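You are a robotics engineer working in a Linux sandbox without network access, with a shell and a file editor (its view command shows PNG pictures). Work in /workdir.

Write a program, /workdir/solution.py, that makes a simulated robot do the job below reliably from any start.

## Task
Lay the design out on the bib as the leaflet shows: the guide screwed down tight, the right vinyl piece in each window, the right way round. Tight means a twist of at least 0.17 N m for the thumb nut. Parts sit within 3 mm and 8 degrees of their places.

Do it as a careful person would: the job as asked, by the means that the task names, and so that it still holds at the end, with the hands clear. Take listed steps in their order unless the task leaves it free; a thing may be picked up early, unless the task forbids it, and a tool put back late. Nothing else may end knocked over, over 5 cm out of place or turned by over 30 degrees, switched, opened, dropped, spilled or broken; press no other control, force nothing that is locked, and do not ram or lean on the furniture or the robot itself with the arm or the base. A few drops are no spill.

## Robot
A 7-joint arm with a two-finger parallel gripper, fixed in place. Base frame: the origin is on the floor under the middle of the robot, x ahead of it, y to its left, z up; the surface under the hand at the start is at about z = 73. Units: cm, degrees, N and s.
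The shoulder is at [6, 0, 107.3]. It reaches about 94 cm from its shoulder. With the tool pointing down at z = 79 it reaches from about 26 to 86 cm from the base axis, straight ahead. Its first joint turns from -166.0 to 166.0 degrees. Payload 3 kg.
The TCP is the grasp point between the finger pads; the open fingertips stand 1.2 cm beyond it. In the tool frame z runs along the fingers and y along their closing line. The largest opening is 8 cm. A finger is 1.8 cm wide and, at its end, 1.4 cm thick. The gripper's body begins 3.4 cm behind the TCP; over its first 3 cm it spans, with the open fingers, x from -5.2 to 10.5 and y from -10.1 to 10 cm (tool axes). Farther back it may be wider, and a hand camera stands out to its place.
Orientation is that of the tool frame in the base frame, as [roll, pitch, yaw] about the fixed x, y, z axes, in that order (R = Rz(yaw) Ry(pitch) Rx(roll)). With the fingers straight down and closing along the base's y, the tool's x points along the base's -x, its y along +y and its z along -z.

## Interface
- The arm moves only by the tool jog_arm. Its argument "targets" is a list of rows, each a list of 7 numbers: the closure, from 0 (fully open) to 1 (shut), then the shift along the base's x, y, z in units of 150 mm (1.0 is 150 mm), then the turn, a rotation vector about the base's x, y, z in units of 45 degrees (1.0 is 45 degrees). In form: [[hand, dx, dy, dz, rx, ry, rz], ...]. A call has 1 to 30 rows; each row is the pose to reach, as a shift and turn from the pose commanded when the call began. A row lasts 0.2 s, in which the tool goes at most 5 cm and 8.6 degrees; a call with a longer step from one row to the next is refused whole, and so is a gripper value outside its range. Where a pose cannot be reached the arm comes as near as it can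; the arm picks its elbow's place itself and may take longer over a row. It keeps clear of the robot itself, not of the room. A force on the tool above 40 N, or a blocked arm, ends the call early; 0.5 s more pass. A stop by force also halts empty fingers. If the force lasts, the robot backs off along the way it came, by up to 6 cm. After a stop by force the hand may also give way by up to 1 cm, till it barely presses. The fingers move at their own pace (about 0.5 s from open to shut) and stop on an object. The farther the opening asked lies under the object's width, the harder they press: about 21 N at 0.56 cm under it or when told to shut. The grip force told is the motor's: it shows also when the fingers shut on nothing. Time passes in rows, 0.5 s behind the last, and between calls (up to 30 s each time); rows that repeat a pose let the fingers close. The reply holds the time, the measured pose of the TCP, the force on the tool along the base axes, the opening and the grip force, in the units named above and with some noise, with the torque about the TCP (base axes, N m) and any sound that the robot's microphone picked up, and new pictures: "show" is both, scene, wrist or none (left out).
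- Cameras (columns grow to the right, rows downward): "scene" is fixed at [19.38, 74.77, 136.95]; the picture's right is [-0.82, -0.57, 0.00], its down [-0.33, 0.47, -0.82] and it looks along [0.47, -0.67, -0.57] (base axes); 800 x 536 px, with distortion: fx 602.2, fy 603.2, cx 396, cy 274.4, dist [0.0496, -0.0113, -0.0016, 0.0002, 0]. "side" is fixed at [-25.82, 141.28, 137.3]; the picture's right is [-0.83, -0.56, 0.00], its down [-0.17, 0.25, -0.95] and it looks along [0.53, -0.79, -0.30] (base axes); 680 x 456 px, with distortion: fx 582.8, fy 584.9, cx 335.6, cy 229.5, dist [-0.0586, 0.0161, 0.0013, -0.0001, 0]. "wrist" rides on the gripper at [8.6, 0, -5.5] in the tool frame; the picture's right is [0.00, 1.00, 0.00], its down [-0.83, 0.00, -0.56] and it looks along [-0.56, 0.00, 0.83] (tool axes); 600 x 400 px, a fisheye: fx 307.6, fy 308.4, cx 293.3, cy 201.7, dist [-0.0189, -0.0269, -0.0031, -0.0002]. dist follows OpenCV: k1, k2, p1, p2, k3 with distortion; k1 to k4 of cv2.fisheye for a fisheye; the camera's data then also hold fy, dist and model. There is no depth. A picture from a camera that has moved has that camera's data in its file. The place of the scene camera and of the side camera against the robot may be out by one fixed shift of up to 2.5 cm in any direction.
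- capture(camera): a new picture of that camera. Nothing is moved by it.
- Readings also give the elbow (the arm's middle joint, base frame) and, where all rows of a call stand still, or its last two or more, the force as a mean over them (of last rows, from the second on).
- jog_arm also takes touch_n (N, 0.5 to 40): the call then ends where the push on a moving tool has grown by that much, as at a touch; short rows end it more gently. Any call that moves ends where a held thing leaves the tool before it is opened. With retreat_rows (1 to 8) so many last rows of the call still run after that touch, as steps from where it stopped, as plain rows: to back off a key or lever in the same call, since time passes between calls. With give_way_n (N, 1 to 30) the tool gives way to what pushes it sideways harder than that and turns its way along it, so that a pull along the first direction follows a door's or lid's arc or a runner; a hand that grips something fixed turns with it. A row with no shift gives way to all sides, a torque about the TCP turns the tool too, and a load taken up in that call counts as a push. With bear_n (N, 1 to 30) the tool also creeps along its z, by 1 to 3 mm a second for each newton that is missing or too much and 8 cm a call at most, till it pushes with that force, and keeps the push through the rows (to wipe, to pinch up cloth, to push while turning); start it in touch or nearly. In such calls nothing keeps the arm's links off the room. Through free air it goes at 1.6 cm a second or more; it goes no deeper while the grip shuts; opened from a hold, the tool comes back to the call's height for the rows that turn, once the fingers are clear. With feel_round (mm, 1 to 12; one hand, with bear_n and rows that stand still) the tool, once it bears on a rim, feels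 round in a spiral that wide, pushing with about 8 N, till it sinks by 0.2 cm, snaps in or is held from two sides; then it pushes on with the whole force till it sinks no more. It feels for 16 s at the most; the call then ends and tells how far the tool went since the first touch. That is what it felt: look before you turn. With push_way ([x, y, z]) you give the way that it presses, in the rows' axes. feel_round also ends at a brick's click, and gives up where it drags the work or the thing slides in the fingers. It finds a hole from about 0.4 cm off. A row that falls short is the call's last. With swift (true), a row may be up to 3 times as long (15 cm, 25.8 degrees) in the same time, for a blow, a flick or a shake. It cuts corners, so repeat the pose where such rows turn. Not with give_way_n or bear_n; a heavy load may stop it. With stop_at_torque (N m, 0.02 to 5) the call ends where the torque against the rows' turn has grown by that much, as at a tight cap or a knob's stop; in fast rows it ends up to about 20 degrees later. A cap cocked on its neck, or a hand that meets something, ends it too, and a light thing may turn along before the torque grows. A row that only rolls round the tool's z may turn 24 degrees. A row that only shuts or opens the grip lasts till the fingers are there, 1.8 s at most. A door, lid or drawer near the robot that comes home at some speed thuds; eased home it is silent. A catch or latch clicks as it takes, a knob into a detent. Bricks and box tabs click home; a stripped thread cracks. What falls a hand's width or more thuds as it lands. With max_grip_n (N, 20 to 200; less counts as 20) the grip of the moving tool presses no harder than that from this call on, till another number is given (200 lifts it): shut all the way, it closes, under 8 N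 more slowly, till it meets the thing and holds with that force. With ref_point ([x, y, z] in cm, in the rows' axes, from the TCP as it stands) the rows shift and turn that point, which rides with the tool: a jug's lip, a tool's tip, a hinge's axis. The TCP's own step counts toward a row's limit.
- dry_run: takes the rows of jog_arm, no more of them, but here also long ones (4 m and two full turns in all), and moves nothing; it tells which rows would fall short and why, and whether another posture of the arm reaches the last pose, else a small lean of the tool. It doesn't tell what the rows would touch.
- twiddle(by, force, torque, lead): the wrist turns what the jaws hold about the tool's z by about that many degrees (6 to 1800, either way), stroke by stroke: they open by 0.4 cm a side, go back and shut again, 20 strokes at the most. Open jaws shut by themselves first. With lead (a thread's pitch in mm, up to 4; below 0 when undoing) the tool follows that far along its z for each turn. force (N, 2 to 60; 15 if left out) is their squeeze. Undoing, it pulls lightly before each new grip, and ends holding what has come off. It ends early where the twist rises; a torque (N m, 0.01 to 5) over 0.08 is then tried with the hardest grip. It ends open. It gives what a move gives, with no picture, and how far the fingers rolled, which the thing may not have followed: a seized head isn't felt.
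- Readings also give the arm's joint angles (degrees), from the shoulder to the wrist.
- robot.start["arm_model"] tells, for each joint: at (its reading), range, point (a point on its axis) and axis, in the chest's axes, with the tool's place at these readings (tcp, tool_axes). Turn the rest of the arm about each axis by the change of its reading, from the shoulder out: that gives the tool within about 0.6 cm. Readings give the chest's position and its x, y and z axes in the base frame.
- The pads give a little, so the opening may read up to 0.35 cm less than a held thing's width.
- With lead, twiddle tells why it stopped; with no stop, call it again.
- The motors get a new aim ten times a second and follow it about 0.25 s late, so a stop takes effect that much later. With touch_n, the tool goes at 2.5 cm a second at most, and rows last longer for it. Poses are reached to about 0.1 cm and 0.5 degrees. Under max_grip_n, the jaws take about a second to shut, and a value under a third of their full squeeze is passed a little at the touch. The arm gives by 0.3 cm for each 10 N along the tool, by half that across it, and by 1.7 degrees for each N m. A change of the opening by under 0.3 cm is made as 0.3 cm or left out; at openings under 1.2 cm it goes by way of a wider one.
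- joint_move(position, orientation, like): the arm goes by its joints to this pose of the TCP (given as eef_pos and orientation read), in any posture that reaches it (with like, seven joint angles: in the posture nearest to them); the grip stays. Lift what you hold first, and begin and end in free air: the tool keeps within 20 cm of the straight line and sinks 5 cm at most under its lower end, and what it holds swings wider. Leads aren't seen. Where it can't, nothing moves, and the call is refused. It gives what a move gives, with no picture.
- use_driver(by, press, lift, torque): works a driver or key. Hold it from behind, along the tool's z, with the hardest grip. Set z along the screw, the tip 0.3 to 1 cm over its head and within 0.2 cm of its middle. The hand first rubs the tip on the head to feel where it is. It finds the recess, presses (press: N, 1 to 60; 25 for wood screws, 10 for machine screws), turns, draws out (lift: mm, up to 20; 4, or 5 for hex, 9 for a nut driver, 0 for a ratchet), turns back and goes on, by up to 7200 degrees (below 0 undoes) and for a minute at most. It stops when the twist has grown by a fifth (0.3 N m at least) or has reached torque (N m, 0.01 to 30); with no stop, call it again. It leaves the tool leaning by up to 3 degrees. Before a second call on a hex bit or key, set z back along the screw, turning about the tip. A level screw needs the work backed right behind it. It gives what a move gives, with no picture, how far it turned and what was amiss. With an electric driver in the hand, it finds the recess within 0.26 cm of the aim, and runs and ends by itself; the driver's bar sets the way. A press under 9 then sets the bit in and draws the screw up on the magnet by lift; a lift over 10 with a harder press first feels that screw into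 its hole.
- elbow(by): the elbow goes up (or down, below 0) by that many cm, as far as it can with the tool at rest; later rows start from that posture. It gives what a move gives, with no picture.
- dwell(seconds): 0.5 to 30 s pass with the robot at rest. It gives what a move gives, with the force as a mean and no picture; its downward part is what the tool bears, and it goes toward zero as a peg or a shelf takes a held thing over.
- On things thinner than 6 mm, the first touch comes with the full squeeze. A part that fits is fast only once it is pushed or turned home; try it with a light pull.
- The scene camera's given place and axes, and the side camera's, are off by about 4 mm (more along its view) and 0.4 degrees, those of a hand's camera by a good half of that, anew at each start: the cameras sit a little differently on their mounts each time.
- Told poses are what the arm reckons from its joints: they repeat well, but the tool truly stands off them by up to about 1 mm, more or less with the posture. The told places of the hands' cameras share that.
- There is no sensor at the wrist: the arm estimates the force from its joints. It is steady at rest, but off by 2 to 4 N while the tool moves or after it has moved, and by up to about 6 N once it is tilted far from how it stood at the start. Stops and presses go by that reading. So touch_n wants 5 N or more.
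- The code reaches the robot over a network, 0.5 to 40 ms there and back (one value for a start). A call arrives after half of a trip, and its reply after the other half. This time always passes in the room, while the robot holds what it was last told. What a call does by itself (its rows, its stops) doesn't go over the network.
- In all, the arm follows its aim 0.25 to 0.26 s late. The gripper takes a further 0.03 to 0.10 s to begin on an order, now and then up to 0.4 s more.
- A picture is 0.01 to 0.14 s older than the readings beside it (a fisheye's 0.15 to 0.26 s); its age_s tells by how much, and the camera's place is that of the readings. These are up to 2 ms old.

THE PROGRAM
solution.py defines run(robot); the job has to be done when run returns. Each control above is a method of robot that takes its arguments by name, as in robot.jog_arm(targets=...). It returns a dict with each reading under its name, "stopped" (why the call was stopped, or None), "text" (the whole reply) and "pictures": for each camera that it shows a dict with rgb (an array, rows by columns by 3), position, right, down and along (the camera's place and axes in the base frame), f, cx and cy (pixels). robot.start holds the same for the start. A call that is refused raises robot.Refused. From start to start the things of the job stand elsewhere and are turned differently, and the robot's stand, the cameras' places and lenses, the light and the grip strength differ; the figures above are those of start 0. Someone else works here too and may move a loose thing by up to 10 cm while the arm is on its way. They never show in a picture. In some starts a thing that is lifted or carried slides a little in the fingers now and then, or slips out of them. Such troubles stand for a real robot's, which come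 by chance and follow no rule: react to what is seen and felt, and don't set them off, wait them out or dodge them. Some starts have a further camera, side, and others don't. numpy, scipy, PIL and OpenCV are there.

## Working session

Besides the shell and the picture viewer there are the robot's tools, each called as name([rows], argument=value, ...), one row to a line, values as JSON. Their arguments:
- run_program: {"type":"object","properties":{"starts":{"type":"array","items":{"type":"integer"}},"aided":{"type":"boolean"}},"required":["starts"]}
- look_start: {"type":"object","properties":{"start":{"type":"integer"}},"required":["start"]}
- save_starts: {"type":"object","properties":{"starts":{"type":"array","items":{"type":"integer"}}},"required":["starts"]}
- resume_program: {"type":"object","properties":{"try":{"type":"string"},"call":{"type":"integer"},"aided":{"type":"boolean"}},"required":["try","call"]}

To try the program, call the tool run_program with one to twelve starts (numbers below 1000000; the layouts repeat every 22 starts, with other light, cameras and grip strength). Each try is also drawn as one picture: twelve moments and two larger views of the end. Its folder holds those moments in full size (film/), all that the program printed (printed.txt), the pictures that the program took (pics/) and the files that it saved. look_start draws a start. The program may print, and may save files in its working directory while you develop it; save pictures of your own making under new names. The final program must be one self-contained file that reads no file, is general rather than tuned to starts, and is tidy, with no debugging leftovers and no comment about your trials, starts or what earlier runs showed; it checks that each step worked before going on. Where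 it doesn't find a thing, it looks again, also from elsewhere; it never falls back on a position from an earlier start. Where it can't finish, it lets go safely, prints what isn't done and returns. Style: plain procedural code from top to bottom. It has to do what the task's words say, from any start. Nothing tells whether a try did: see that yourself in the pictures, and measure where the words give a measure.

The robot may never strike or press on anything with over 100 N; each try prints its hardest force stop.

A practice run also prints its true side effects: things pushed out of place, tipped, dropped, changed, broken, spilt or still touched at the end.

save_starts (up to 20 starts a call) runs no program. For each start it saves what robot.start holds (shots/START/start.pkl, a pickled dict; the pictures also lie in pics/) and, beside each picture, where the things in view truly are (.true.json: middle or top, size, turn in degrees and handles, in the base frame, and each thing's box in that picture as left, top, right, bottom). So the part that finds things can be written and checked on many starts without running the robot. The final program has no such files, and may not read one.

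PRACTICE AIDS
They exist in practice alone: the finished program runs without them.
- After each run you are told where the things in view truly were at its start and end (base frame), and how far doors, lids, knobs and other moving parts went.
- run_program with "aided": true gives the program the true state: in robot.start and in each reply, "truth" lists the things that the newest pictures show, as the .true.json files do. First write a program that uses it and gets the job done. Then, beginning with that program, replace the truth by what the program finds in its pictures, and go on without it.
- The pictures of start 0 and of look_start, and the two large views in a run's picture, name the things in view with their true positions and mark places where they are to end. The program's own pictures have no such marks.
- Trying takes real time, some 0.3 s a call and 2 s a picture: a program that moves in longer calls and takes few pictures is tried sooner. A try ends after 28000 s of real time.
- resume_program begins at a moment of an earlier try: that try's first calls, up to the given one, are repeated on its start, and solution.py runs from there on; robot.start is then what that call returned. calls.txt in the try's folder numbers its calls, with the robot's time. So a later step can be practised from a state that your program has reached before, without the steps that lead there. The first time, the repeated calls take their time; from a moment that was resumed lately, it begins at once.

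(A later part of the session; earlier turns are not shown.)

run_program(starts=[2200,2201,2202,2203,2204,2205,2206,2207,2208,2209,2210])

```text
start 2200: the program ran to its end; ended at 1323 s after 520 calls; force stops 0; side effects: none; picture: runs/043_start2200/film.png
truly, at the start (base frame, cm): pressing jig middle [67.9, 3.4, 75.0], turned -91.0 degrees; vinyl letter middle [61.5, -17.6, 74.5], turned 168.0 degrees; vinyl letter middle [42.0, -12.1, 74.0], turned -134.0 degrees; vinyl heart motif middle [70.6, -19.9, 74.5], turned -15.0 degrees; vinyl letter middle [82.1, -22.9, 74.5], turned 95.0 degrees; vinyl letter middle [81.6, -35.6, 74.5], turned 39.0 degrees; vinyl diamond motif middle [75.2, -28.4, 74.5], turned 53.0 degrees; vinyl letter middle [82.6, -29.6, 74.5], turned 63.0 degrees; vinyl flower motif middle [67.0, -27.1, 74.5], turned -177.0 degrees; placement guide middle [69.3, 40.9, 75.0], turned -179.0 degrees; thumb nut middle [58.1, 28.6, 74.2], turned 43.0 degrees; thumb nut middle [81.7, 28.6, 74.2], turned -94.0 degrees; vinyl star motif middle [59.2, -28.0, 74.5], turned -98.0 degrees; guide tray middle [69.4, 37.8, 73.6], turned -89.0 degrees
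truly, at the end (base frame, cm): pressing jig middle [67.8, 3.4, 75.0], turned -91.0 degrees; vinyl letter middle [70.9, -0.2, 76.4], turned -91.0 degrees; vinyl letter middle [71.1, 7.0, 76.4], turned -92.0 degrees; vinyl heart motif middle [64.8, 3.6, 76.4], turned -91.0 degrees; vinyl letter middle [70.8, -3.8, 76.4], turned -92.0 degrees; vinyl letter middle [71.2, 10.6, 76.4], turned -92.0 degrees; vinyl diamond motif middle [66.0, -0.1, 76.4], turned -92.0 degrees; vinyl letter middle [71.0, 3.4, 76.4], turned -92.0 degrees; vinyl flower motif middle [66.1, 7.1, 76.4], turned -91.0 degrees; placement guide middle [69.2, 3.4, 76.9], turned -92.0 degrees; thumb nut middle [63.1, -6.7, 76.5], turned -2.0 degrees; thumb nut middle [63.6, 13.7, 76.5], turned -56.0 degrees; vinyl star motif middle [59.2, -28.0, 74.5], turned -98.0 degrees; transfer tray middle [70.0, -28.0, 73.6], turned -90.0 degrees; vinyl ring motif middle [66.4, -35.2, 74.5], turned -85.0 degrees
Done.

start 2201: the program ran to its end; ended at 2046 s after 973 calls; force stops 0; side effects: none; picture: runs/043_start2201/film.png
truly, at the start (base frame, cm): pressing jig middle [70.9, 9.8, 75.0], turned -87.0 degrees; vinyl letter middle [42.1, -11.8, 74.0], turned -77.0 degrees; vinyl letter middle [49.7, -10.4, 74.0], turned -177.0 degrees; vinyl heart motif middle [67.4, -13.6, 74.5], turned 103.0 degrees; vinyl letter middle [75.7, -13.4, 74.5], turned 13.0 degrees; vinyl letter middle [75.2, -33.1, 74.5], turned -45.0 degrees; vinyl diamond motif middle [83.2, -29.7, 74.5], turned -148.0 degrees; vinyl letter middle [72.0, -21.5, 74.5], turned 155.0 degrees; vinyl flower motif middle [78.2, -19.9, 74.5], turned 47.0 degrees; placement guide middle [69.7, 46.4, 75.0],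 turned 178.0 degrees; thumb nut middle [61.0, 32.8, 74.2], turned 138.0 degrees; thumb nut middle [74.2, 33.9, 74.2], turned 88.0 degrees; guide tray middle [69.6, 43.3, 73.6], turned -92.0 degrees
truly, at the end (base frame, cm): pressing jig middle [70.9, 9.8, 75.0], turned -87.0 degrees; vinyl letter middle [42.1, -11.8, 74.0], turned -77.0 degrees; vinyl letter middle [49.7, -10.4, 74.0], turned -177.0 degrees; vinyl heart motif middle [67.4, -13.6, 74.5], turned 103.0 degrees; vinyl letter middle [75.7, -13.4, 74.5], turned 13.0 degrees; vinyl letter middle [75.2, -33.1, 74.5], turned -45.0 degrees; vinyl diamond motif middle [83.2, -29.7, 74.5], turned -148.0 degrees; vinyl letter middle [72.0, -21.5, 74.5], turned 155.0 degrees; vinyl flower motif middle [78.2, -19.9, 74.5], turned 47.0 degrees; placement guide middle [72.3, 9.9, 76.9], turned -87.0 degrees; thumb nut middle [65.8, 19.8, 76.5], turned -175.0 degrees; thumb nut middle [75.8, 33.8, 74.8], turned 84.0 degrees; vinyl star motif middle [59.2, -23.0, 74.5], turned -98.0 degrees; vinyl ring motif middle [66.4, -30.2, 74.5], turned -85.0 degrees; transfer tray middle [70.0, -23.0, 73.6], turned -90.0 degrees
Mishap: the nut is not in the fingers.
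Mishap: the nut is nowhere to be seen.
Mishap: the nut is nowhere to be seen.
Mishap: the nut is nowhere to be seen.
Mishap: the nut is nowhere to be seen.
Mishap: the nut is nowhere to be seen.
Mishap: the nut is nowhere to be seen.
Mishap: the nut is nowhere to be seen.
Mishap: the nut is nowhere to be seen.
Stopped, as it went wrong eight times. Not done: nut 2, the L, the U, the C, the K, the Y, the flower, the heart, the diamond, the last look

start 2202: the program ran to its end; ended at 1630 s after 569 calls; force stops 0; side effects: none; picture: runs/043_start2202/film.png
truly, at the start (base frame, cm): pressing jig middle [71.3, 9.7, 75.0], turned 81.0 degrees; vinyl letter middle [59.6, -30.3, 74.5], turned 111.0 degrees; vinyl letter middle [53.6, -7.8, 74.0], turned 146.0 degrees; vinyl heart motif middle [66.4, -15.8, 74.5], turned -80.0 degrees; vinyl letter middle [74.3, -32.1, 74.5], turned -29.0 degrees; vinyl letter middle [81.0, -30.5, 74.5], turned 15.0 degrees; vinyl diamond motif middle [73.6, -23.0, 74.5], turned -87.0 degrees; vinyl letter middle [77.0, -15.9, 74.5], turned 117.0 degrees; vinyl flower motif middle [83.5, -23.1, 74.5], turned 163.0 degrees; placement guide middle [68.7, 47.1, 75.0], turned -177.0 degrees; thumb nut middle [59.9, 33.4, 74.2], turned -157.0 degrees; thumb nut middle [76.3, 36.1, 74.2], turned 26.0 degrees; vinyl star motif middle [59.2, -23.0, 74.5], turned -98.0 degrees; transfer tray middle [70.0, -23.0, 73.6], turned -90.0 degrees; vinyl ring motif middle [66.4, -30.2, 74.5], turned -85.0 degrees
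truly, at the end (base frame, cm): pressing jig middle [71.3, 9.7, 75.0], turned 81.0 degrees; vinyl letter middle [68.7, 13.7, 76.4], turned 81.0 degrees; vinyl letter middle [67.6, 6.5, 76.4], turned 81.0 degrees; vinyl heart motif middle [74.3, 9.2, 76.4], turned 81.0 degrees; vinyl letter middle [69.2, 17.2, 76.4], turned 81.0 degrees; vinyl letter middle [67.0, 3.0, 76.4], turned 81.0 degrees; vinyl diamond motif middle [73.7, 12.8, 76.4], turned 81.0 degrees; vinyl letter middle [68.1, 10.1, 76.4], turned 81.0 degrees; vinyl flower motif middle [72.5, 5.7, 76.4], turned 81.0 degrees; placement guide middle [69.9, 9.8, 76.9], turned 81.0 degrees; thumb nut middle [77.3, 19.1, 76.5], turned 160.0 degrees; thumb nut middle [74.1, -1.1, 76.5], turned 12.0 degrees; vinyl star motif middle [59.2, -23.0, 74.5], turned -98.0 degrees
Mishap: the nut does not get tight.
Mishap: the diamond is no longer where it was.
Done.

start 2203: the program ran to its end; ended at 1345 s after 508 calls; force stops 0; side effects: none; picture: runs/043_start2203/film.png
truly, at the start (base frame, cm): pressing jig middle [71.9, 4.3, 75.0], turned -91.0 degrees; vinyl letter middle [48.3, -15.7, 74.0], turned 6.0 degrees; vinyl letter middle [61.8, -19.2, 74.5], turned -119.0 degrees; vinyl heart motif middle [80.0, -21.4, 74.5], turned 83.0 degrees; vinyl letter middle [67.4, -18.1, 74.5], turned 10.0 degrees; vinyl letter middle [67.5, -29.9, 74.5], turned -40.0 degrees; vinyl diamond motif middle [73.6, -28.0, 74.5], turned -87.0 degrees; vinyl letter middle [80.6, -28.1, 74.5], turned 145.0 degrees; vinyl flower motif middle [73.7, -18.1, 74.5], turned -149.0 degrees; placement guide middle [68.3, 39.7, 75.0], turned 179.0 degrees; thumb nut middle [59.8, 28.1, 74.2], turned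 -1.0 degrees; thumb nut middle [77.6, 28.6, 74.2], turned 42.0 degrees; vinyl star motif middle [59.2, -28.0, 74.5], turned -98.0 degrees
truly, at the end (base frame, cm): pressing jig middle [71.8, 4.3, 75.0], turned -91.0 degrees; vinyl letter middle [75.1, 0.6, 76.4], turned -91.0 degrees; vinyl letter middle [75.1, 7.8, 76.4], turned -91.0 degrees; vinyl heart motif middle [68.9, 4.3, 76.4], turned -91.0 degrees; vinyl letter middle [75.0, -3.0, 76.4], turned -91.0 degrees; vinyl letter middle [75.1, 11.5, 76.4], turned -91.0 degrees; vinyl diamond motif middle [70.0, 0.8, 76.4], turned -91.0 degrees; vinyl letter middle [75.1, 4.2, 76.4], turned -91.0 degrees; vinyl flower motif middle [70.1, 8.0, 76.4], turned -90.0 degrees; placement guide middle [73.3, 4.3, 76.9], turned -91.0 degrees; thumb nut middle [67.2, -5.9, 76.5], turned -33.0 degrees; thumb nut middle [67.4, 14.5, 76.5], turned 65.0 degrees; vinyl star motif middle [59.2, -28.1, 74.5], turned -98.0 degrees; guide tray middle [68.2, 36.6, 73.6], turned -91.0 degrees
Done.

start 2204: the program ran to its end; ended at 1350 s after 551 calls; force stops 0; side effects: none; picture: runs/043_start2204/film.png
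truly, at the start (base frame, cm): pressing jig middle [64.4, 17.9, 75.0], turned -7.0 degrees; vinyl letter middle [59.1, -3.7, 74.5], turned -40.0 degrees; vinyl letter middle [58.8, -18.8, 74.5], turned -153.0 degrees; vinyl heart motif middle [67.7, -7.2, 74.5], turned -77.0 degrees; vinyl letter middle [66.4, -13.0, 74.5], turned -94.0 degrees; vinyl letter middle [81.5, -16.1, 74.5], turned -36.0 degrees; vinyl diamond motif middle [79.3, -22.0, 74.5], turned -9.0 degrees; vinyl letter middle [73.0, -23.8, 74.5], turned -95.0 degrees; vinyl flower motif middle [79.8, -4.3, 74.5], turned 176.0 degrees; placement guide middle [70.0, 55.1, 75.0], turned -180.0 degrees; thumb nut middle [62.4, 42.0, 74.2], turned -122.0 degrees; thumb nut middle [75.0, 42.8, 74.2], turned 90.0 degrees
truly, at the end (base frame, cm): pressing jig middle [64.3, 17.9, 75.0], turned -7.0 degrees; vinyl letter middle [68.3, 20.7, 76.4], turned -7.0 degrees; vinyl letter middle [61.1, 21.5, 76.4], turned -7.0 degrees; vinyl heart motif middle [64.0, 15.0, 76.4], turned -7.0 degrees; vinyl letter middle [71.9, 20.2, 76.4], turned -7.0 degrees; vinyl letter middle [57.5, 21.9, 76.4], turned -7.0 degrees; vinyl diamond motif middle [67.7, 15.7, 76.4], turned -7.0 degrees; vinyl letter middle [64.7, 21.2, 76.4], turned -7.0 degrees; vinyl flower motif middle [60.5, 16.6, 76.4], turned -7.0 degrees; placement guide middle [64.5, 19.3, 76.9], turned -7.0 degrees; thumb nut middle [73.9, 12.2, 76.5], turned -171.0 degrees; thumb nut middle [53.6, 14.7, 76.5], turned 79.0 degrees; vinyl star motif middle [59.2, -13.0, 74.5], turned -98.0 degrees
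Mishap: the U is no longer where it was.
Done.

start 2205: the program ran to its end; ended at 1314 s after 528 calls; force stops 0; side effects: none; picture: runs/043_start2205/film.png
truly, at the start (base frame, cm): pressing jig middle [62.5, 0.4, 75.0], turned -160.0 degrees; vinyl letter middle [41.0, -34.7, 74.0], turned -83.0 degrees; vinyl letter middle [51.5, -34.6, 74.0], turned 100.0 degrees; vinyl heart motif middle [66.4, -25.8, 74.5], turned -80.0 degrees; vinyl letter middle [82.4, -37.8, 74.5], turned 46.0 degrees; vinyl letter middle [75.0, -23.0, 74.5], turned 166.0 degrees; vinyl diamond motif middle [69.9, -34.9, 74.5], turned -28.0 degrees; vinyl letter middle [77.0, -40.6, 74.5], turned -5.0 degrees; vinyl flower motif middle [83.3, -25.8, 74.5], turned 77.0 degrees; placement guide middle [71.2, 39.6, 75.0], turned 179.0 degrees; thumb nut middle [60.5, 29.1, 74.2], turned -92.0 degrees; thumb nut middle [80.0, 27.9, 74.2], turned -28.0 degrees; vinyl star motif middle [59.2, -33.0, 74.5], turned -98.0 degrees; vinyl ring motif middle [66.4, -40.2, 74.5], turned -85.0 degrees; transfer tray middle [70.0, -33.0, 73.6], turned -90.0 degrees
truly, at the end (base frame, cm): pressing jig middle [62.4, 0.4, 75.0], turned -160.0 degrees; vinyl letter middle [60.1, -3.8, 76.4], turned -161.0 degrees; vinyl letter middle [66.8, -1.4, 76.4], turned -160.0 degrees; vinyl heart motif middle [61.4, 3.2, 76.4], turned -160.0 degrees; vinyl letter middle [56.7, -5.0, 76.4], turned -160.0 degrees; vinyl letter middle [70.3, -0.2, 76.4], turned -160.0 degrees; vinyl diamond motif middle [58.4, 0.9, 76.4], turned -160.0 degrees; vinyl letter middle [63.5, -2.6, 76.4], turned -160.0 degrees; vinyl flower motif middle [65.2, 3.3, 76.4], turned -160.0 degrees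; placement guide middle [62.9, -1.0, 76.9], turned -160.0 degrees; thumb nut middle [51.2, 1.2, 76.5], turned -123.0 degrees; thumb nut middle [70.4, 8.1, 76.5], turned -9.0 degrees; vinyl star motif middle [59.2, -33.0, 74.5], turned -98.0 degrees
Done.

start 2206: the program ran to its end; ended at 1379 s after 557 calls; force stops 0; side effects: none; picture: runs/043_start2206/film.png
truly, at the start (base frame, cm): pressing jig middle [64.3, 10.9, 75.0], turned -3.0 degrees; vinyl letter middle [54.6, -6.3, 74.0], turned -79.0 degrees; vinyl letter middle [42.9, -8.9, 74.0], turned -83.0 degrees; vinyl heart motif middle [63.6, -15.3, 74.5], turned 175.0 degrees; vinyl letter middle [66.4, -23.0, 74.5], turned -94.0 degrees; vinyl letter middle [80.9, -14.5, 74.5], turned 72.0 degrees; vinyl diamond motif middle [78.3, -21.7, 74.5], turned -123.0 degrees; vinyl letter middle [72.9, -29.6, 74.5], turned 148.0 degrees; vinyl flower motif middle [79.3, -28.2, 74.5], turned 7.0 degrees; placement guide middle [68.4, 44.3, 75.0], turned -180.0 degrees; thumb nut middle [63.5, 31.9, 74.2], turned 90.0 degrees; thumb nut middle [79.8, 31.6, 74.2], turned 108.0 degrees; vinyl star motif middle [59.2, -23.0, 74.5], turned -98.0 degrees
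truly, at the end (base frame, cm): pressing jig middle [64.2, 11.0, 75.0], turned -3.0 degrees; vinyl letter middle [68.0, 14.0, 76.4], turned -3.0 degrees; vinyl letter middle [60.7, 14.4, 76.4], turned -3.0 degrees; vinyl heart motif middle [64.0, 7.9, 76.4], turned -2.0 degrees; vinyl letter middle [71.5, 13.8, 76.4], turned -3.0 degrees; vinyl letter middle [57.2, 14.6, 76.4], turned -2.0 degrees; vinyl diamond motif middle [67.7, 9.0, 76.4], turned -3.0 degrees; vinyl letter middle [64.3, 14.3, 76.4], turned -3.0 degrees; vinyl flower motif middle [60.5, 9.4, 76.4], turned -3.0 degrees; placement guide middle [64.2, 12.4, 76.9], turned -3.0 degrees; thumb nut middle [74.2, 6.0, 76.5], turned 64.0 degrees; thumb nut middle [53.8, 7.0, 76.5], turned 101.0 degrees; guide tray middle [68.2, 41.5, 73.6], turned -89.0 degrees; vinyl star motif middle [59.2, -23.0, 74.5], turned -98.0 degrees
Mishap: the nut is not in the fingers.
Done.

start 2207: the program ran to its end; ended at 1292 s after 522 calls; force stops 0; side effects: none; picture: runs/043_start2207/film.png
truly, at the start (base frame, cm): pressing jig middle [60.5, 7.0, 75.0], turned -162.0 degrees; vinyl letter middle [60.5, -30.7, 74.5], turned 44.0 degrees; vinyl letter middle [45.9, -21.6, 74.0], turned 126.0 degrees; vinyl heart motif middle [66.2, -18.0, 74.5], turned -113.0 degrees; vinyl letter middle [66.4, -23.0, 74.5], turned -94.0 degrees; vinyl letter middle [81.9, -23.2, 74.5], turned -102.0 degrees; vinyl diamond motif middle [83.1, -14.7, 74.5], turned 56.0 degrees; vinyl letter middle [80.9, -28.9, 74.5], turned 175.0 degrees; vinyl flower motif middle [72.6, -26.4, 74.5], turned 25.0 degrees; placement guide middle [68.2, 46.7, 75.0], turned 176.0 degrees; thumb nut middle [64.1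, 26.8, 73.7], turned 81.0 degrees; thumb nut middle [80.8, 34.8, 74.2], turned 45.0 degrees
truly, at the end (base frame, cm): pressing jig middle [60.5, 7.0, 75.0], turned -162.0 degrees; vinyl letter middle [58.0, 2.8, 76.4], turned -162.0 degrees; vinyl letter middle [64.9, 5.1, 76.4], turned -162.0 degrees; vinyl heart motif middle [59.6, 9.8, 76.4], turned -162.0 degrees; vinyl letter middle [54.7, 1.7, 76.4], turned -162.0 degrees; vinyl letter middle [68.4, 6.1, 76.4], turned -162.0 degrees; vinyl diamond motif middle [56.6, 7.5, 76.4], turned -161.0 degrees; vinyl letter middle [61.6, 4.0, 76.4], turned -162.0 degrees; vinyl flower motif middle [63.4, 9.8, 76.4], turned -162.0 degrees; placement guide middle [60.9, 5.6, 76.9], turned -162.0 degrees; thumb nut middle [68.7, 14.5, 76.5], turned 75.0 degrees; thumb nut middle [49.4, 8.1, 76.5], turned 62.0 degrees; vinyl star motif middle [59.2, -23.0, 74.5], turned -98.0 degrees; transfer tray middle [70.0, -23.0, 73.6], turned -90.0 degrees
Done.

start 2208: the program ran to its end; ended at 1462 s after 606 calls; force stops 0; side effects: none; picture: runs/043_start2208/film.png
truly, at the start (base frame, cm): pressing jig middle [66.9, 11.2, 75.0], turned -91.0 degrees; vinyl letter middle [37.6, -18.6, 74.0], turned -51.0 degrees; vinyl letter middle [47.5, -7.1, 74.0], turned 84.0 degrees; vinyl heart motif middle [81.4, -15.2, 74.5], turned -100.0 degrees; vinyl letter middle [76.0, -32.8, 74.5], turned -25.0 degrees; vinyl letter middle [63.9, -14.7, 74.5], turned 173.0 degrees; vinyl diamond motif middle [77.3, -26.3, 74.5], turned 42.0 degrees; vinyl letter middle [83.2, -31.8, 74.5], turned -66.0 degrees; vinyl flower motif middle [78.7, -20.6, 74.5], turned 90.0 degrees; placement guide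 middle [69.3, 47.4, 75.0], turned 176.0 degrees; thumb nut middle [63.5, 35.5, 74.2], turned 86.0 degrees; thumb nut middle [72.3, 34.3, 74.2], turned -66.0 degrees
truly, at the end (base frame, cm): pressing jig middle [66.8, 11.2, 75.0], turned -91.0 degrees; vinyl letter middle [70.0, 7.6, 76.4], turned -91.0 degrees; vinyl letter middle [70.0, 14.8, 76.4], turned -92.0 degrees; vinyl heart motif middle [63.7, 11.2, 76.4], turned -91.0 degrees; vinyl letter middle [69.9, 4.0, 76.4], turned -91.0 degrees; vinyl letter middle [70.1, 18.3, 76.4], turned -91.0 degrees; vinyl diamond motif middle [64.9, 7.6, 76.4], turned -91.0 degrees; vinyl letter middle [70.0, 11.2, 76.4], turned -91.0 degrees; vinyl flower motif middle [65.1, 14.8, 76.4], turned -91.0 degrees; placement guide middle [68.2, 11.2, 76.9], turned -91.0 degrees; thumb nut middle [62.2, 1.0, 76.5], turned 112.0 degrees; thumb nut middle [62.4, 21.4, 76.5], turned -86.0 degrees; vinyl star motif middle [59.2, -23.0, 74.5], turned -98.0 degrees
Mishap: the nut is no longer where it was.
Mishap: the nut does not go down into its place.
Done.

start 2209: the program ran to its end; ended at 1373 s after 540 calls; force stops 0; side effects: none; picture: runs/043_start2209/film.png
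truly, at the start (base frame, cm): pressing jig middle [61.0, 3.1, 75.0], turned -171.0 degrees; vinyl letter middle [49.0, -28.3, 74.0], turned 62.0 degrees; vinyl letter middle [59.9, -19.3, 74.5], turned -160.0 degrees; vinyl heart motif middle [73.1, -25.2, 74.5], turned -11.0 degrees; vinyl letter middle [79.4, -31.3, 74.5], turned -5.0 degrees; vinyl letter middle [80.4, -23.7, 74.5], turned 180.0 degrees; vinyl diamond motif middle [65.8, -28.7, 74.5], turned -13.0 degrees; vinyl letter middle [72.9, -37.8, 74.5], turned 163.0 degrees; vinyl flower motif middle [82.1, -37.3, 74.5], turned -98.0 degrees; placement guide middle [72.9, 44.5, 75.0], turned 178.0 degrees; thumb nut middle [62.4, 22.3, 73.7], turned -173.0 degrees; thumb nut middle [79.4, 33.7, 74.2], turned -170.0 degrees; vinyl star motif middle [59.2, -28.0, 74.5], turned -98.0 degrees; transfer tray middle [70.0, -28.0, 73.6], turned -90.0 degrees; vinyl ring motif middle [66.4, -35.2, 74.5], turned -85.0 degrees
truly, at the end (base frame, cm): pressing jig middle [61.0, 3.1, 75.0], turned -171.0 degrees; vinyl letter middle [57.8, -0.7, 76.4], turned -171.0 degrees; vinyl letter middle [64.9, 0.5, 76.4], turned -171.0 degrees; vinyl heart motif middle [60.4, 6.0, 76.4], turned -171.0 degrees; vinyl letter middle [54.3, -1.1, 76.4], turned -171.0 degrees; vinyl letter middle [68.6, 1.0, 76.4], turned -172.0 degrees; vinyl diamond motif middle [57.1, 4.3, 76.4], turned -172.0 degrees; vinyl letter middle [61.4, -0.2, 76.4], turned -171.0 degrees; vinyl flower motif middle [64.3, 5.3, 76.4], turned -172.0 degrees; placement guide middle [61.1, 1.7, 76.9], turned -171.0 degrees; thumb nut middle [50.2, 6.0, 76.5], turned 177.0 degrees; thumb nut middle [70.4, 9.0, 76.5], turned -171.0 degrees; vinyl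 star motif middle [59.2, -28.0, 74.5], turned -98.0 degrees; transfer tray middle [70.0, -28.0, 73.6], turned -90.0 degrees
Done.

start 2210: the program ran to its end; ended at 1300 s after 522 calls; force stops 0; side effects: none; picture: runs/043_start2210/film.png
truly, at the start (base frame, cm): pressing jig middle [68.1, 11.1, 75.0], turned -88.0 degrees; vinyl letter middle [50.1, -12.5, 74.0], turned 86.0 degrees; vinyl letter middle [40.4, -14.2, 74.0], turned -106.0 degrees; vinyl heart motif middle [72.8, -19.4, 74.5], turned 59.0 degrees; vinyl letter middle [66.4, -23.0, 74.5], turned -94.0 degrees; vinyl letter middle [78.4, -13.9, 74.5], turned 106.0 degrees; vinyl diamond motif middle [71.8, -28.4, 74.5], turned 178.0 degrees; vinyl letter middle [79.1, -29.8, 74.5], turned -82.0 degrees; vinyl flower motif middle [80.0, -19.3, 74.5], turned 169.0 degrees; placement guide middle [71.6, 46.7, 75.0], turned -8.0 degrees; thumb nut middle [59.1, 33.8, 74.2], turned 156.0 degrees; thumb nut middle [73.8, 34.8, 74.2], turned 88.0 degrees; guide tray middle [69.1, 44.2, 73.6], turned -92.0 degrees
truly, at the end (base frame, cm): pressing jig middle [68.1, 11.1, 75.0], turned -88.0 degrees; vinyl letter middle [71.5, 7.5, 76.4], turned -88.0 degrees; vinyl letter middle [71.3, 14.8, 76.4], turned -88.0 degrees; vinyl heart motif middle [65.2, 10.9, 76.4], turned -88.0 degrees; vinyl letter middle [71.5, 3.9, 76.4], turned -88.0 degrees; vinyl letter middle [71.1, 18.3, 76.4], turned -88.0 degrees; vinyl diamond motif middle [66.5, 7.4, 76.4], turned -88.0 degrees; vinyl letter middle [71.4, 11.1, 76.4], turned -88.0 degrees; vinyl flower motif middle [66.3, 14.6, 76.4], turned -88.0 degrees; placement guide middle [69.6, 11.1, 76.9], turned -88.0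 degrees; thumb nut middle [63.9, 0.7, 76.5], turned 90.0 degrees; thumb nut middle [63.3, 21.1, 76.5], turned 70.0 degrees; vinyl star motif middle [59.2, -23.0, 74.5], turned -98.0 degrees
Done.
```

```bash
cd /workdir && md5sum solution.py && wc -l solution.py && ls runs/043_start2201 && ls runs/043_start2201/pics | wc -l && cat runs/043_start2201/printed.txt && cat runs/043_start2201/calls.txt | tail -80
```

```text
9b016621e008d5928ccfbdbd41d9988f  solution.py
1150 solution.py
calls.txt
film
film.png
pics
printed.txt
solution.py
576
Mishap: the nut is not in the fingers.
Mishap: the nut is nowhere to be seen.
Mishap: the nut is nowhere to be seen.
Mishap: the nut is nowhere to be seen.
Mishap: the nut is nowhere to be seen.
Mishap: the nut is nowhere to be seen.
Mishap: the nut is nowhere to be seen.
Mishap: the nut is nowhere to be seen.
Mishap: the nut is nowhere to be seen.
Stopped, as it went wrong eight times. Not done: nut 2, the L, the U, the C, the K, the Y, the flower, the heart, the diamond, the last look
894 1898.8 s jog_arm
895 1900.5 s jog_arm
896 1902.2 s joint_move
897 1904.0 s jog_arm
898 1907.5 s jog_arm
899 1907.5 s capture
900 1910.7 s jog_arm
901 1910.7 s capture
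902 1914.3 s jog_arm
903 1916.0 s jog_arm
904 1918.0 s joint_move
905 1919.7 s jog_arm
906 1923.2 s jog_arm
907 1923.3 s capture
908 1925.8 s jog_arm
909 1925.9 s capture
910 1928.6 s jog_arm
911 1928.7 s capture
912 1931.8 s jog_arm
913 1931.9 s capture
914 1935.0 s jog_arm
915 1935.0 s capture
916 1936.8 s jog_arm
917 1938.5 s jog_arm
918 1940.3 s jog_arm
919 1941.8 s joint_move
920 1946.1 s jog_arm
921 1948.5 s jog_arm
922 1948.5 s capture
923 1950.1 s jog_arm
924 1952.7 s jog_arm
925 1958.4 s jog_arm
926 1958.4 s capture
927 1961.6 s jog_arm
928 1961.6 s capture
929 1964.8 s jog_arm
930 1964.8 s capture
931 1967.8 s jog_arm
932 1967.8 s capture
933 1972.6 s jog_arm
934 1974.3 s jog_arm
935 1976.1 s joint_move
936 1977.9 s jog_arm
937 1982.6 s jog_arm
938 1982.7 s capture
939 1985.6 s jog_arm
940 1985.7 s capture
941 1988.8 s jog_arm
942 1988.9 s capture
943 1992.0 s jog_arm
944 1993.8 s jog_arm
945 1995.3 s joint_move
946 1997.0 s jog_arm
947 2000.2 s jog_arm
948 2000.2 s capture
949 2002.0 s jog_arm
950 2007.3 s jog_arm
951 2009.8 s jog_arm
952 2009.9 s capture
953 2011.5 s jog_arm
954 2014.0 s jog_arm
955 2019.2 s jog_arm
956 2019.2 s capture
957 2022.4 s jog_arm
958 2022.4 s capture
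959 2025.5 s jog_arm
960 2025.6 s capture
961 2028.5 s jog_arm
962 2028.6 s capture
963 2031.3 s jog_arm
964 2031.4 s capture
965 2034.3 s jog_arm
966 2034.4 s capture
967 2037.5 s jog_arm
968 2037.6 s capture
969 2040.7 s jog_arm
970 2040.8 s capture
971 2042.3 s jog_arm
972 2044.7 s jog_arm
973 2046.2 s jog_arm
```

```bash
cd /workdir && cat src/p6_steps.py
```

```text
# ---------------------------------------------------------------- picking up and setting down

def grasp_pose(name, thing, turn, pitch, roll):
    """The tool on a thing's grip, turned against the thing, pitched and rolled, with the fingertips as high as ever."""
    hand_turn = hand(heading(thing[:3, 0]) + turn, pitch) @ rotation((roll, 0, 0))
    tips = carried(thing, LOOKS[name].grip) + UP * 0.9 * sine(pitch)
    return pose(tips - 1.2 * hand_turn[:, 2], hand_turn)


def skew(turn):
    """How far a closing line is off the thing's y."""
    return wrapped(2 * turn) / 2


def plan_grasp(job, name, thing, target, shot):
    """The turn, pitch and roll of the handiest grasp; a tab that is taken askew turns square to the jaws."""
    yaw, rolls = heading(thing[:3, 0]), [0]
    if name == 'nut':
        pads = np.array([(x, side * y, 0) for x, y, side in product((-1, 0, 1), np.arange(1.9, 3.4, 0.1), (-1, 1))])
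        turns = {turn: 400 * clutter(shot, thing[:3, 3], carried(flat(0, 0, 0, yaw + turn), pads)[:, :2])
                 for turn in range(0, 360, 10)}
    elif name == 'guide':
        turns = {turn: 0.1 * abs(skew(turn)) for turn in range(0, 360, 5)}
    else:
        turns, rolls = {turn: abs(skew(turn)) for turn in range(0, 360, 5) if abs(skew(turn)) <= 35}, range(-12, 13, 3)
    for turn, tried in product(turns, job.blocked):
        turns[turn] += 40 * (abs(skew(yaw + turn - tried)) < 22)
    grasps = sorted((cost + abs(pitch) * (0.5 + abs(pitch) / 100) + 4 * abs(roll), turn, pitch, roll)
                    for (turn, cost), pitch, roll in product(turns.items(), range(-39, 40, 3), rolls))
    best = (np.inf,)
    for cost, turn, pitch, roll in grasps:
        if cost >= best[0]:
            break
        cost += strain(job, grasp_pose(name, thing, turn, pitch, roll))
        if name != 'nut' and cost < best[0]:
            held_turn = turn if name == 'guide' else turn - skew(turn)
            cost += min(strain(job, grasp_pose(name, target, held_turn, pitch, 0)), 200 if name == 'guide' else 25)
        best = min(best, (cost, turn, pitch, roll))
    if best[0] == np.inf:
        raise Trouble(f'the {name} is out of reach')
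    return best[1:]


def check_hold(job, play=0.01):
    """Measures how the held thing sits in the fingers; gives the picture with that thing masked.

    One picture tells distance poorly, so the place known from the grasp counts as long as the picture agrees with it.
    """
    look, (view, camera) = LOOKS[job.held], snap(job)
    shots, loose = [(view, job.mount)], (0.2, 0.04, 0.2, 0.3, 3, 0.3)
    firm, share = fit(look.outline, job.gripped, shots, (play, 0.03, 0.01, 0.2, 0.3, 0.2), (8, 5, 3, 2, 2))
    best = fit(look.outline, job.gripped, shots, loose, (8, 5, 3, 2, 2))
    if best[1] < 0.75:
        for slide, swing in product((0, 0.3, 0.6), (0, 4, -4, 9, -9, 16, -16)):
            guess = pose((0, 0, slide), rotation((0, swing, 0))) @ job.gripped
            best = max(best, fit(look.outline, guess, shots, loose, (12, 8, 5, 3, 2, 2)), key=lambda trial: trial[1])
    if best[1] < 0.5:
        if job.reading['grip_width'] < 0.02 + look.width / 4:
            raise lost(job)
        raise Trouble(f'the {job.held} does not sit well in the fingers')
    job.in_hand = firm
    if share < best[1] - 0.15 or np.linalg.norm((firm - job.gripped)[::2, 3]) > 0.06 + play:
        job.in_hand = job.gripped = best[0]
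    if job.held != 'guide':
        hide(view, carried(inverse(job.mount) @ job.in_hand, look.body))
    return view, camera


def pick_up(job, name, target):
    """Finds a thing and takes it, in a way that suits the target if there is one such."""
    look = LOOKS[name]
    thing, shot = find(job, name)
    turn, pitch, roll = plan_grasp(job, name, thing, target, shot)
    askew = skew(turn) if name in WINDOWS else 0
    jaws(job, look.width + 0.9 + 1.8 * sine(askew) + 2 * sine(roll))
    shots = [shot]
    for height in (6, 2.5):
        travel(job, shifted(grasp_pose(name, thing, turn, pitch, roll), UP * height))
        shots.append(snap(job))
        if measure(name, thing, shots[-1:]) is None:
            raise Trouble(f'the {name} is no longer where it was')
        thing = fit(look.outline, thing, shots, (0.3, 0.3, 0.3, 0.5, 0.5, 3), (5, 3, 2, 2))[0]
    grasp = grasp_pose(name, thing, turn, pitch, roll)
    creep(job, shifted(grasp, UP * 2))
    if not is_at(job, shifted(grasp, UP * 2), 0.3):
        raise Trouble(f'the arm does not get over the {name}')
    # The guide is taken with a fingertip on its plate, so that the pads stay clear of the knob's cap.
    touched = creep(job, shifted(grasp, -UP * 0.7 * (name == 'guide')), touch_n=7)
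    if job.tool[2, 3] - grasp[2, 3] > 0.55:
        job.blocked.append(heading(thing[:3, 0]) + turn)
        raise Trouble(f'the fingers met something beside the {name}')
    if touched and name != 'guide':
        creep(job, shifted(job.tool, UP * 0.15))
    jaws(job, 0)
    job.held, job.source, job.blocked = name, job.tool, []
    job.emptied.append(thing[:3, 3])
    square = job.tool[:3, :3] @ rotation((-roll, 0, 0))
    job.in_hand = job.gripped = pose(carried(inverse(job.tool), carried(thing, look.grip)) * (1, 0, 1),
                                     square.T @ rotation(UP * (heading(thing[:3, 0]) + askew))) @ pose(-look.grip)
    if name == 'guide':
        job.guide = None
    move(job, shifted(job.aim, UP * 1.5))
    check_hold(job, 0.01 + sine(askew))
    job.gripped = job.in_hand


def holding(job, target):
    """The tool's pose that has the held thing at target."""
    return target @ inverse(job.in_hand)


def put(job, target, height):
    """Carries the held thing to that height over target, lines it up, lowers it and lets go.

    Where it catches on a rim, it is lifted, measured again and tried a little aside.
    """
    travel(job, shifted(holding(job, target), UP * (height + 1.5)))
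    check_hold(job)
    for tries, aside in enumerate(((0, 0), (0.05, 0), (-0.05, 0), (0, 0.06), (0, -0.06), (0.12, 0), (-0.12, 0))):
        creep(job, shifted(holding(job, target), UP * height))
        shot = check_hold(job)
        if job.guide is not None and over_jig(job, target):
            on_guide = inverse(job.guide) @ target
            remeasure_guide(job, [shot])
            target = job.guide @ on_guide
        tool = holding(job, target @ pose((*aside, 0)))
        creep(job, shifted(tool, UP * (height - 0.2)))
        if not is_at(job, shifted(tool, UP * (height - 0.2)), 0.2):
            raise Trouble(f'the arm does not get the {job.held} over its place')
        creep(job, tool, touch_n=8)
        if job.tool[2, 3] - tool[2, 3] < 0.12 + 0.025 * tries:
            job.last_seen[job.held] = [target[:3, 3]]
            return release(job)
        creep(job, shifted(job.aim, UP * 0.8))
    raise Trouble(f'the {job.held} does not go down into its place')


def release(job):
    """Opens the fingers just enough, and lifts them off the thing."""
    name, job.held = job.held, None
    jaws(job, LOOKS[name].width + 0.7)
    if job.reading['grip_width'] < LOOKS[name].width + 0.2:
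        job.held = name
        jaws(job, 0)
        raise Trouble(f'the fingers do not come off the {name}')
    creep(job, shifted(job.aim, UP * 2.5))


def let_go(job):
    """After a mishap: sets down what is still held where it was taken from, and clears the hand."""
    if job.held:
        job.last_seen[job.held] = [(job.source @ job.in_hand)[:3, 3]]
        travel(job, shifted(job.source, UP * 2))
        creep(job, job.source, touch_n=6)
        release(job)
    move(job, shifted(job.aim, UP * max(0, DESK + 12 - job.aim[2, 3])))


def take_anew(job, name, target):
    """Sets the held piece down on bare desk near the robot, and takes it again in a handier way."""
    yaws = heading(target[:3, 0]) + np.array([0, 30, -30, 60, -60, 90, -90, 180])
    middle = outward(job.jig[:3, 3]) * 38 + UP * DESK
    yaw = next((yaw for yaw in yaws if strain(job, shifted(holding(job, flat(*middle, yaw)), UP * 6)) < 4), None)
    if yaw is None:
        raise Trouble(f'there is no handy place to set the {name} down')
    travel(job, shifted(holding(job, flat(*middle, yaw)), UP * 9))
    shot = check_hold(job)
    ground = np.array([*product(np.arange(-4.5, 4.6, 0.25), repeat=2)])
    places = [flat(*middle + (x, y, 0), yaw) for x, y in product((-4, 0, 4), (-10, -5, 0, 5, 10))]
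    place = min(places, key=lambda place: clutter(shot, place[:3, 3], ground) + strain(job, holding(job, place)) / 2000)
    put(job, place, 0.8)
    pick_up(job, name, target)


# ---------------------------------------------------------------- the steps

def get_bearings(job):
    """Surveys the desk, evens out the camera's colours and finds the leaflet."""
    job.white = np.ones(3, np.float32)
    survey(job)
    desk = np.median([view.rgb[100:250, 150:450] for view in job.views[:4]], (0, 1, 2))
    job.white = desk / desk.mean()
    for view in job.views:
        view.rgb /= job.white
    job.leaflet = find_leaflet([(view, view.tool @ job.mount) for view in job.views[4:]])
    if job.leaflet is None:
        raise Trouble('the leaflet is nowhere to be seen')


def calibrate(job):
    """Finds how the camera sits on the hand, from pictures of the guide from all round."""
    job.guide, _ = find(job, 'guide')
    sightings = []
    for wind, pitch, distance in ((-90, 0, 16), (-60, 18, 18), (0, -18, 23), (10, 0, 15),
                                  (80, -20, 22), (110, 15, 18), (185, 0, 16), (185, -22, 22)):
        view, camera = shot = look_at(job, job.guide[:3, 3], distance, wind, pitch)
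        guide = recognise(job, 'guide', shot, job.guide[:3, 3], 3)
        if guide is None:
            raise Trouble('the guide is no longer where it was')
        sightings.append((view.tool, inverse(camera) @ guide))

    def misses(change):
        mount, guide = nudged(job.mount, change[:6]), nudged(job.guide, change[6:])
        seen = [tool @ mount @ in_camera for tool, in_camera in sightings]
        return np.concatenate([change[:3] / 0.5, change[3:6] / 0.4]
                              + [np.r_[(one - guide)[:3, 3] / 0.03, turn_between(guide, one) / 0.15] for one in seen])
    best = least_squares(misses, np.zeros(12), loss='soft_l1')
    if abs(best.fun[6:]).max() > 5:
        raise Trouble('the pictures of the guide do not agree')
    job.mount = nudged(job.mount, best.x[:6])


def remeasure_jig(job, shots):
    """Follows the jig, which may creep a little on the desk as it is worked on."""
    job.jig = fit(jig_outline, job.jig, shots, (0.2, 0.2, 0.02, 0.01, 0.01, 0.5), (8, 5, 3, 2, 2))[0]


def remeasure_guide(job, shots):
    """Brings the seated guide's pose up to date on close pictures."""
    guide, share = fit(guide_outline, job.guide, shots, (0.1, 0.1, 0.03, 0.05, 0.05, 0.3), (5, 3, 2, 2))
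    if share < 0.5:
        raise Trouble('the guide is no longer where it was')
    job.guide = levelled(guide)


def inspect(job, place, distance=15):
    """Pictures of a place on the seated guide from two sides, on which the guide is measured anew."""
    jaws(job, 8)
    shots = [look_at(job, place, distance, wind + (0, 45, -45)[job.attempt % 3], -4) for wind in (100, 0)]
    remeasure_guide(job, shots)
    return shots


def seat_guide(job):
    """Sets the guide on the jig's two studs."""
    jig, shot = find(job, 'jig')
    shots = [shot, look_at(job, jig[:3, 3], 22, 90)]
    job.jig = levelled(fit(jig_outline, jig, shots, (0.3, 0.3, 0.3, 0.01, 0.01, 1), (5, 3, 2, 2))[0])
    pick_up(job, 'guide', job.jig @ SEAT)
    travel(job, within_reach(holding(job, job.jig @ SEAT @ pose((0, 0, 7)))))
    jig, share = fit(jig_outline, job.jig, [check_hold(job)], (0.1, 0.1, 0.02, 0.01, 0.01, 0.2), (5, 3, 2, 2))
    if share < 0.5 or apart(jig, job.jig) > 0.2:
        raise Trouble('the jig is no longer where it was')
    put(job, job.jig @ SEAT, STUD_TOP - BIB_TOP + 0.7)
    jaws(job, 8)
    shot = look_at(job, (job.jig @ SEAT)[:3, 3], 20)
    remeasure_jig(job, [shot])
    guide, marks = measure('guide', job.jig @ SEAT, [shot]), [KNOB, *((*hole, 0) for hole in HOLES)]
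    if guide is None or abs(carried(inverse(job.jig @ SEAT) @ guide, marks) - marks).max() > 0.25:
        raise Trouble('the guide does not sit on both studs')
    job.guide = levelled(guide)


def find_stud(job, hole):
    """Looks at the stud in this hole; gives its pose at the guide's top, in the guide's frame, and its nut's pose."""
    shots = inspect(job, carried(job.guide, (*hole, 0)))
    remeasure_jig(job, shots)
    offset = carried(inverse(job.guide) @ job.jig @ SEAT, (*hole, 0))[:2] - hole
    stud = pose((*hole + np.clip(offset, -0.15, 0.15), 0))
    halfway = shifted(job.guide @ stud, UP * NUT_TRAVEL / 2)
    nut, share = fit(nut_outline, halfway, shots, (0.08, 0.08, 0.3, 1, 1, 1), (5, 3, 2, 2))
    return stud, nut if share > 0.55 else None


def fasten(job, hole):
    """Sets a nut on the stud in this hole, unless one is there, and screws it down tight."""
    stud, nut = find_stud(job, hole)
    if nut is None:
        pick_up(job, 'nut', None)
        seat = min((stud @ flat(0, 0, NUT_TRAVEL, yaw) for yaw in range(0, 360, 10)),
                   key=lambda seat: strain(job, holding(job, job.guide @ seat)))
        put(job, job.guide @ seat, 1.3)
        stud, nut = find_stud(job, hole)
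        if nut is None:
            raise Trouble('the nut does not sit on its stud')
    place = np.r_[nut[:2, 3], job.guide[2, 3] + 1.9]
    jaws(job, NUT_OPENING)
    travel(job, pose(place + UP * 2.5, hand(heading(outward(place)) + WIND_MIDDLE)))
    if not any(twiddle(job, place) for _ in range(5)):
        raise Trouble('the nut does not get tight')
    pull_up(job, place)
    stud, nut = find_stud(job, hole)
    if nut is None or nut[2, 3] - job.guide[2, 3] > 0.6 * NUT_TRAVEL:
        raise Trouble('the nut is not down on the guide')
    job.finished.append(nut)
    job.last_seen['nut'] = []


def straddle(job, place):
    """Lowers the open fingers round the nut."""
    if creep(job, pose(place, hand(heading(-job.aim[:3, 0]))), touch_n=8):
        raise Trouble('the fingers met something beside the nut')


def twiddle(job, place):
    """Screws the nut on, comes up and unwinds the wrist; tells whether the twist rose to the tight mark."""
    straddle(job, place)
    note(job, job.robot.twiddle(by=1800, force=20, torque=0.19, lead=1.0))
    tight = 'rose to the torque' in (job.reading['stopped'] or '')
    job.aim = job.tool
    creep(job, shifted(job.aim, UP * 2))
    wound = job.reading['joint angles'][6] + WIND_MIDDLE
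    follow(job, [nudged(job.aim, np.r_[0, 0, 0, UP * wound * k / 22]) for k in range(1, 23)])
    return tight


def pull_up(job, place):
    """The twist is read coarsely, so the nut gets three more strokes, as tight as a firm grip will turn it."""
    straddle(job, place)
    start = job.aim
    for _ in range(3):
        jaws(job, 0, max_grip_n=35)
        follow(job, [nudged(start, np.r_[0, 0, 0, -UP * angle]) for angle in range(6, 43, 6)])
        jaws(job, NUT_OPENING, max_grip_n=200)
        creep(job, start)
    creep(job, shifted(start, UP * 2))


def window(job, name):
    return job.guide @ pose((*WINDOWS[name], -GUIDE_THICKNESS))


def lies_in_window(job, name, shots):
    """Whether the pictures show the piece flat on the bib, in its window and the right way round."""
    target = window(job, name)
    piece = measure(name, target, shots, 0.2)
    return (piece is not None and apart(piece, target) < 0.2 and abs(piece[2, 3] - target[2, 3]) < 0.18
            and slope(piece) < 3.5 and abs(turn_between(target, piece)[2]) < 4)


def lay_piece(job, name):
    """Lays a piece in its window, unless it is seen to lie there."""
    if name in job.laid and lies_in_window(job, name, inspect(job, window(job, name)[:3, 3])):
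        return
    job.laid.discard(name)
    pick_up(job, name, window(job, name))
    if strain(job, holding(job, window(job, name))) == np.inf:
        take_anew(job, name, window(job, name))
    put(job, window(job, name), 0.85)
    job.laid.add(name)
    if not lies_in_window(job, name, [snap(job), *inspect(job, window(job, name)[:3, 3])]):
        raise Trouble(f'the {name} does not seem to lie in its window')


def review(job):
    """Looks over the finished design, and sees to any piece that is in doubt."""
    shots = inspect(job, job.guide[:3, 3], 18)
    for name in [name for name in WINDOWS if not lies_in_window(job, name, shots)]:
        lay_piece(job, name)


def persist(job, step, *arguments):
    """Does a step, and after a mishap does it again, up to eight times."""
    for job.attempt in range(8):
        try:
            if job.attempt:
                let_go(job)
            return step(job, *arguments)
        except (Trouble, job.robot.Refused) as trouble:
            print(f'Mishap: {trouble}.')
    raise Trouble('it went wrong eight times')


def withdraw(job):
    let_go(job)
    jaws(job, 8)
    travel(job, pose((50, job.aim[1, 3], DESK + 25), hand(0)))


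def run(robot):
    job = SimpleNamespace(robot=robot, closure=0.0, held=None, gripped=None, in_hand=None, source=None,
                          leaflet=None, jig=None, guide=None, attempt=0, surveys=0,
                          last_seen={}, emptied=[], blocked=[], finished=[], laid=set())
    note(job, robot.start)
    picture = robot.start['pictures']['wrist']
    job.aim = job.tool
    job.mount = inverse(job.tool) @ pose(picture['position'], Rotation.from_matrix(
        np.transpose([picture['right'], picture['down'], picture['along']])).as_matrix())
    steps = [('looking round', get_bearings), ('checking the camera', calibrate), ('the guide', seat_guide),
             *((f'nut {k + 1}', fasten, hole) for k, hole in enumerate(HOLES)),
             *((f'the {name}', lay_piece, name) for name in WINDOWS), ('the last look', review)]
    try:
        while steps:
            persist(job, *steps[0][1:])
            steps.pop(0)
        print('Done.')
    except Trouble as trouble:
        print(f'Stopped, as {trouble}. Not done:', ', '.join(step[0] for step in steps))
    try:
        persist(job, withdraw)
    except Trouble:
        print('The hand could not be drawn clear.')
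```

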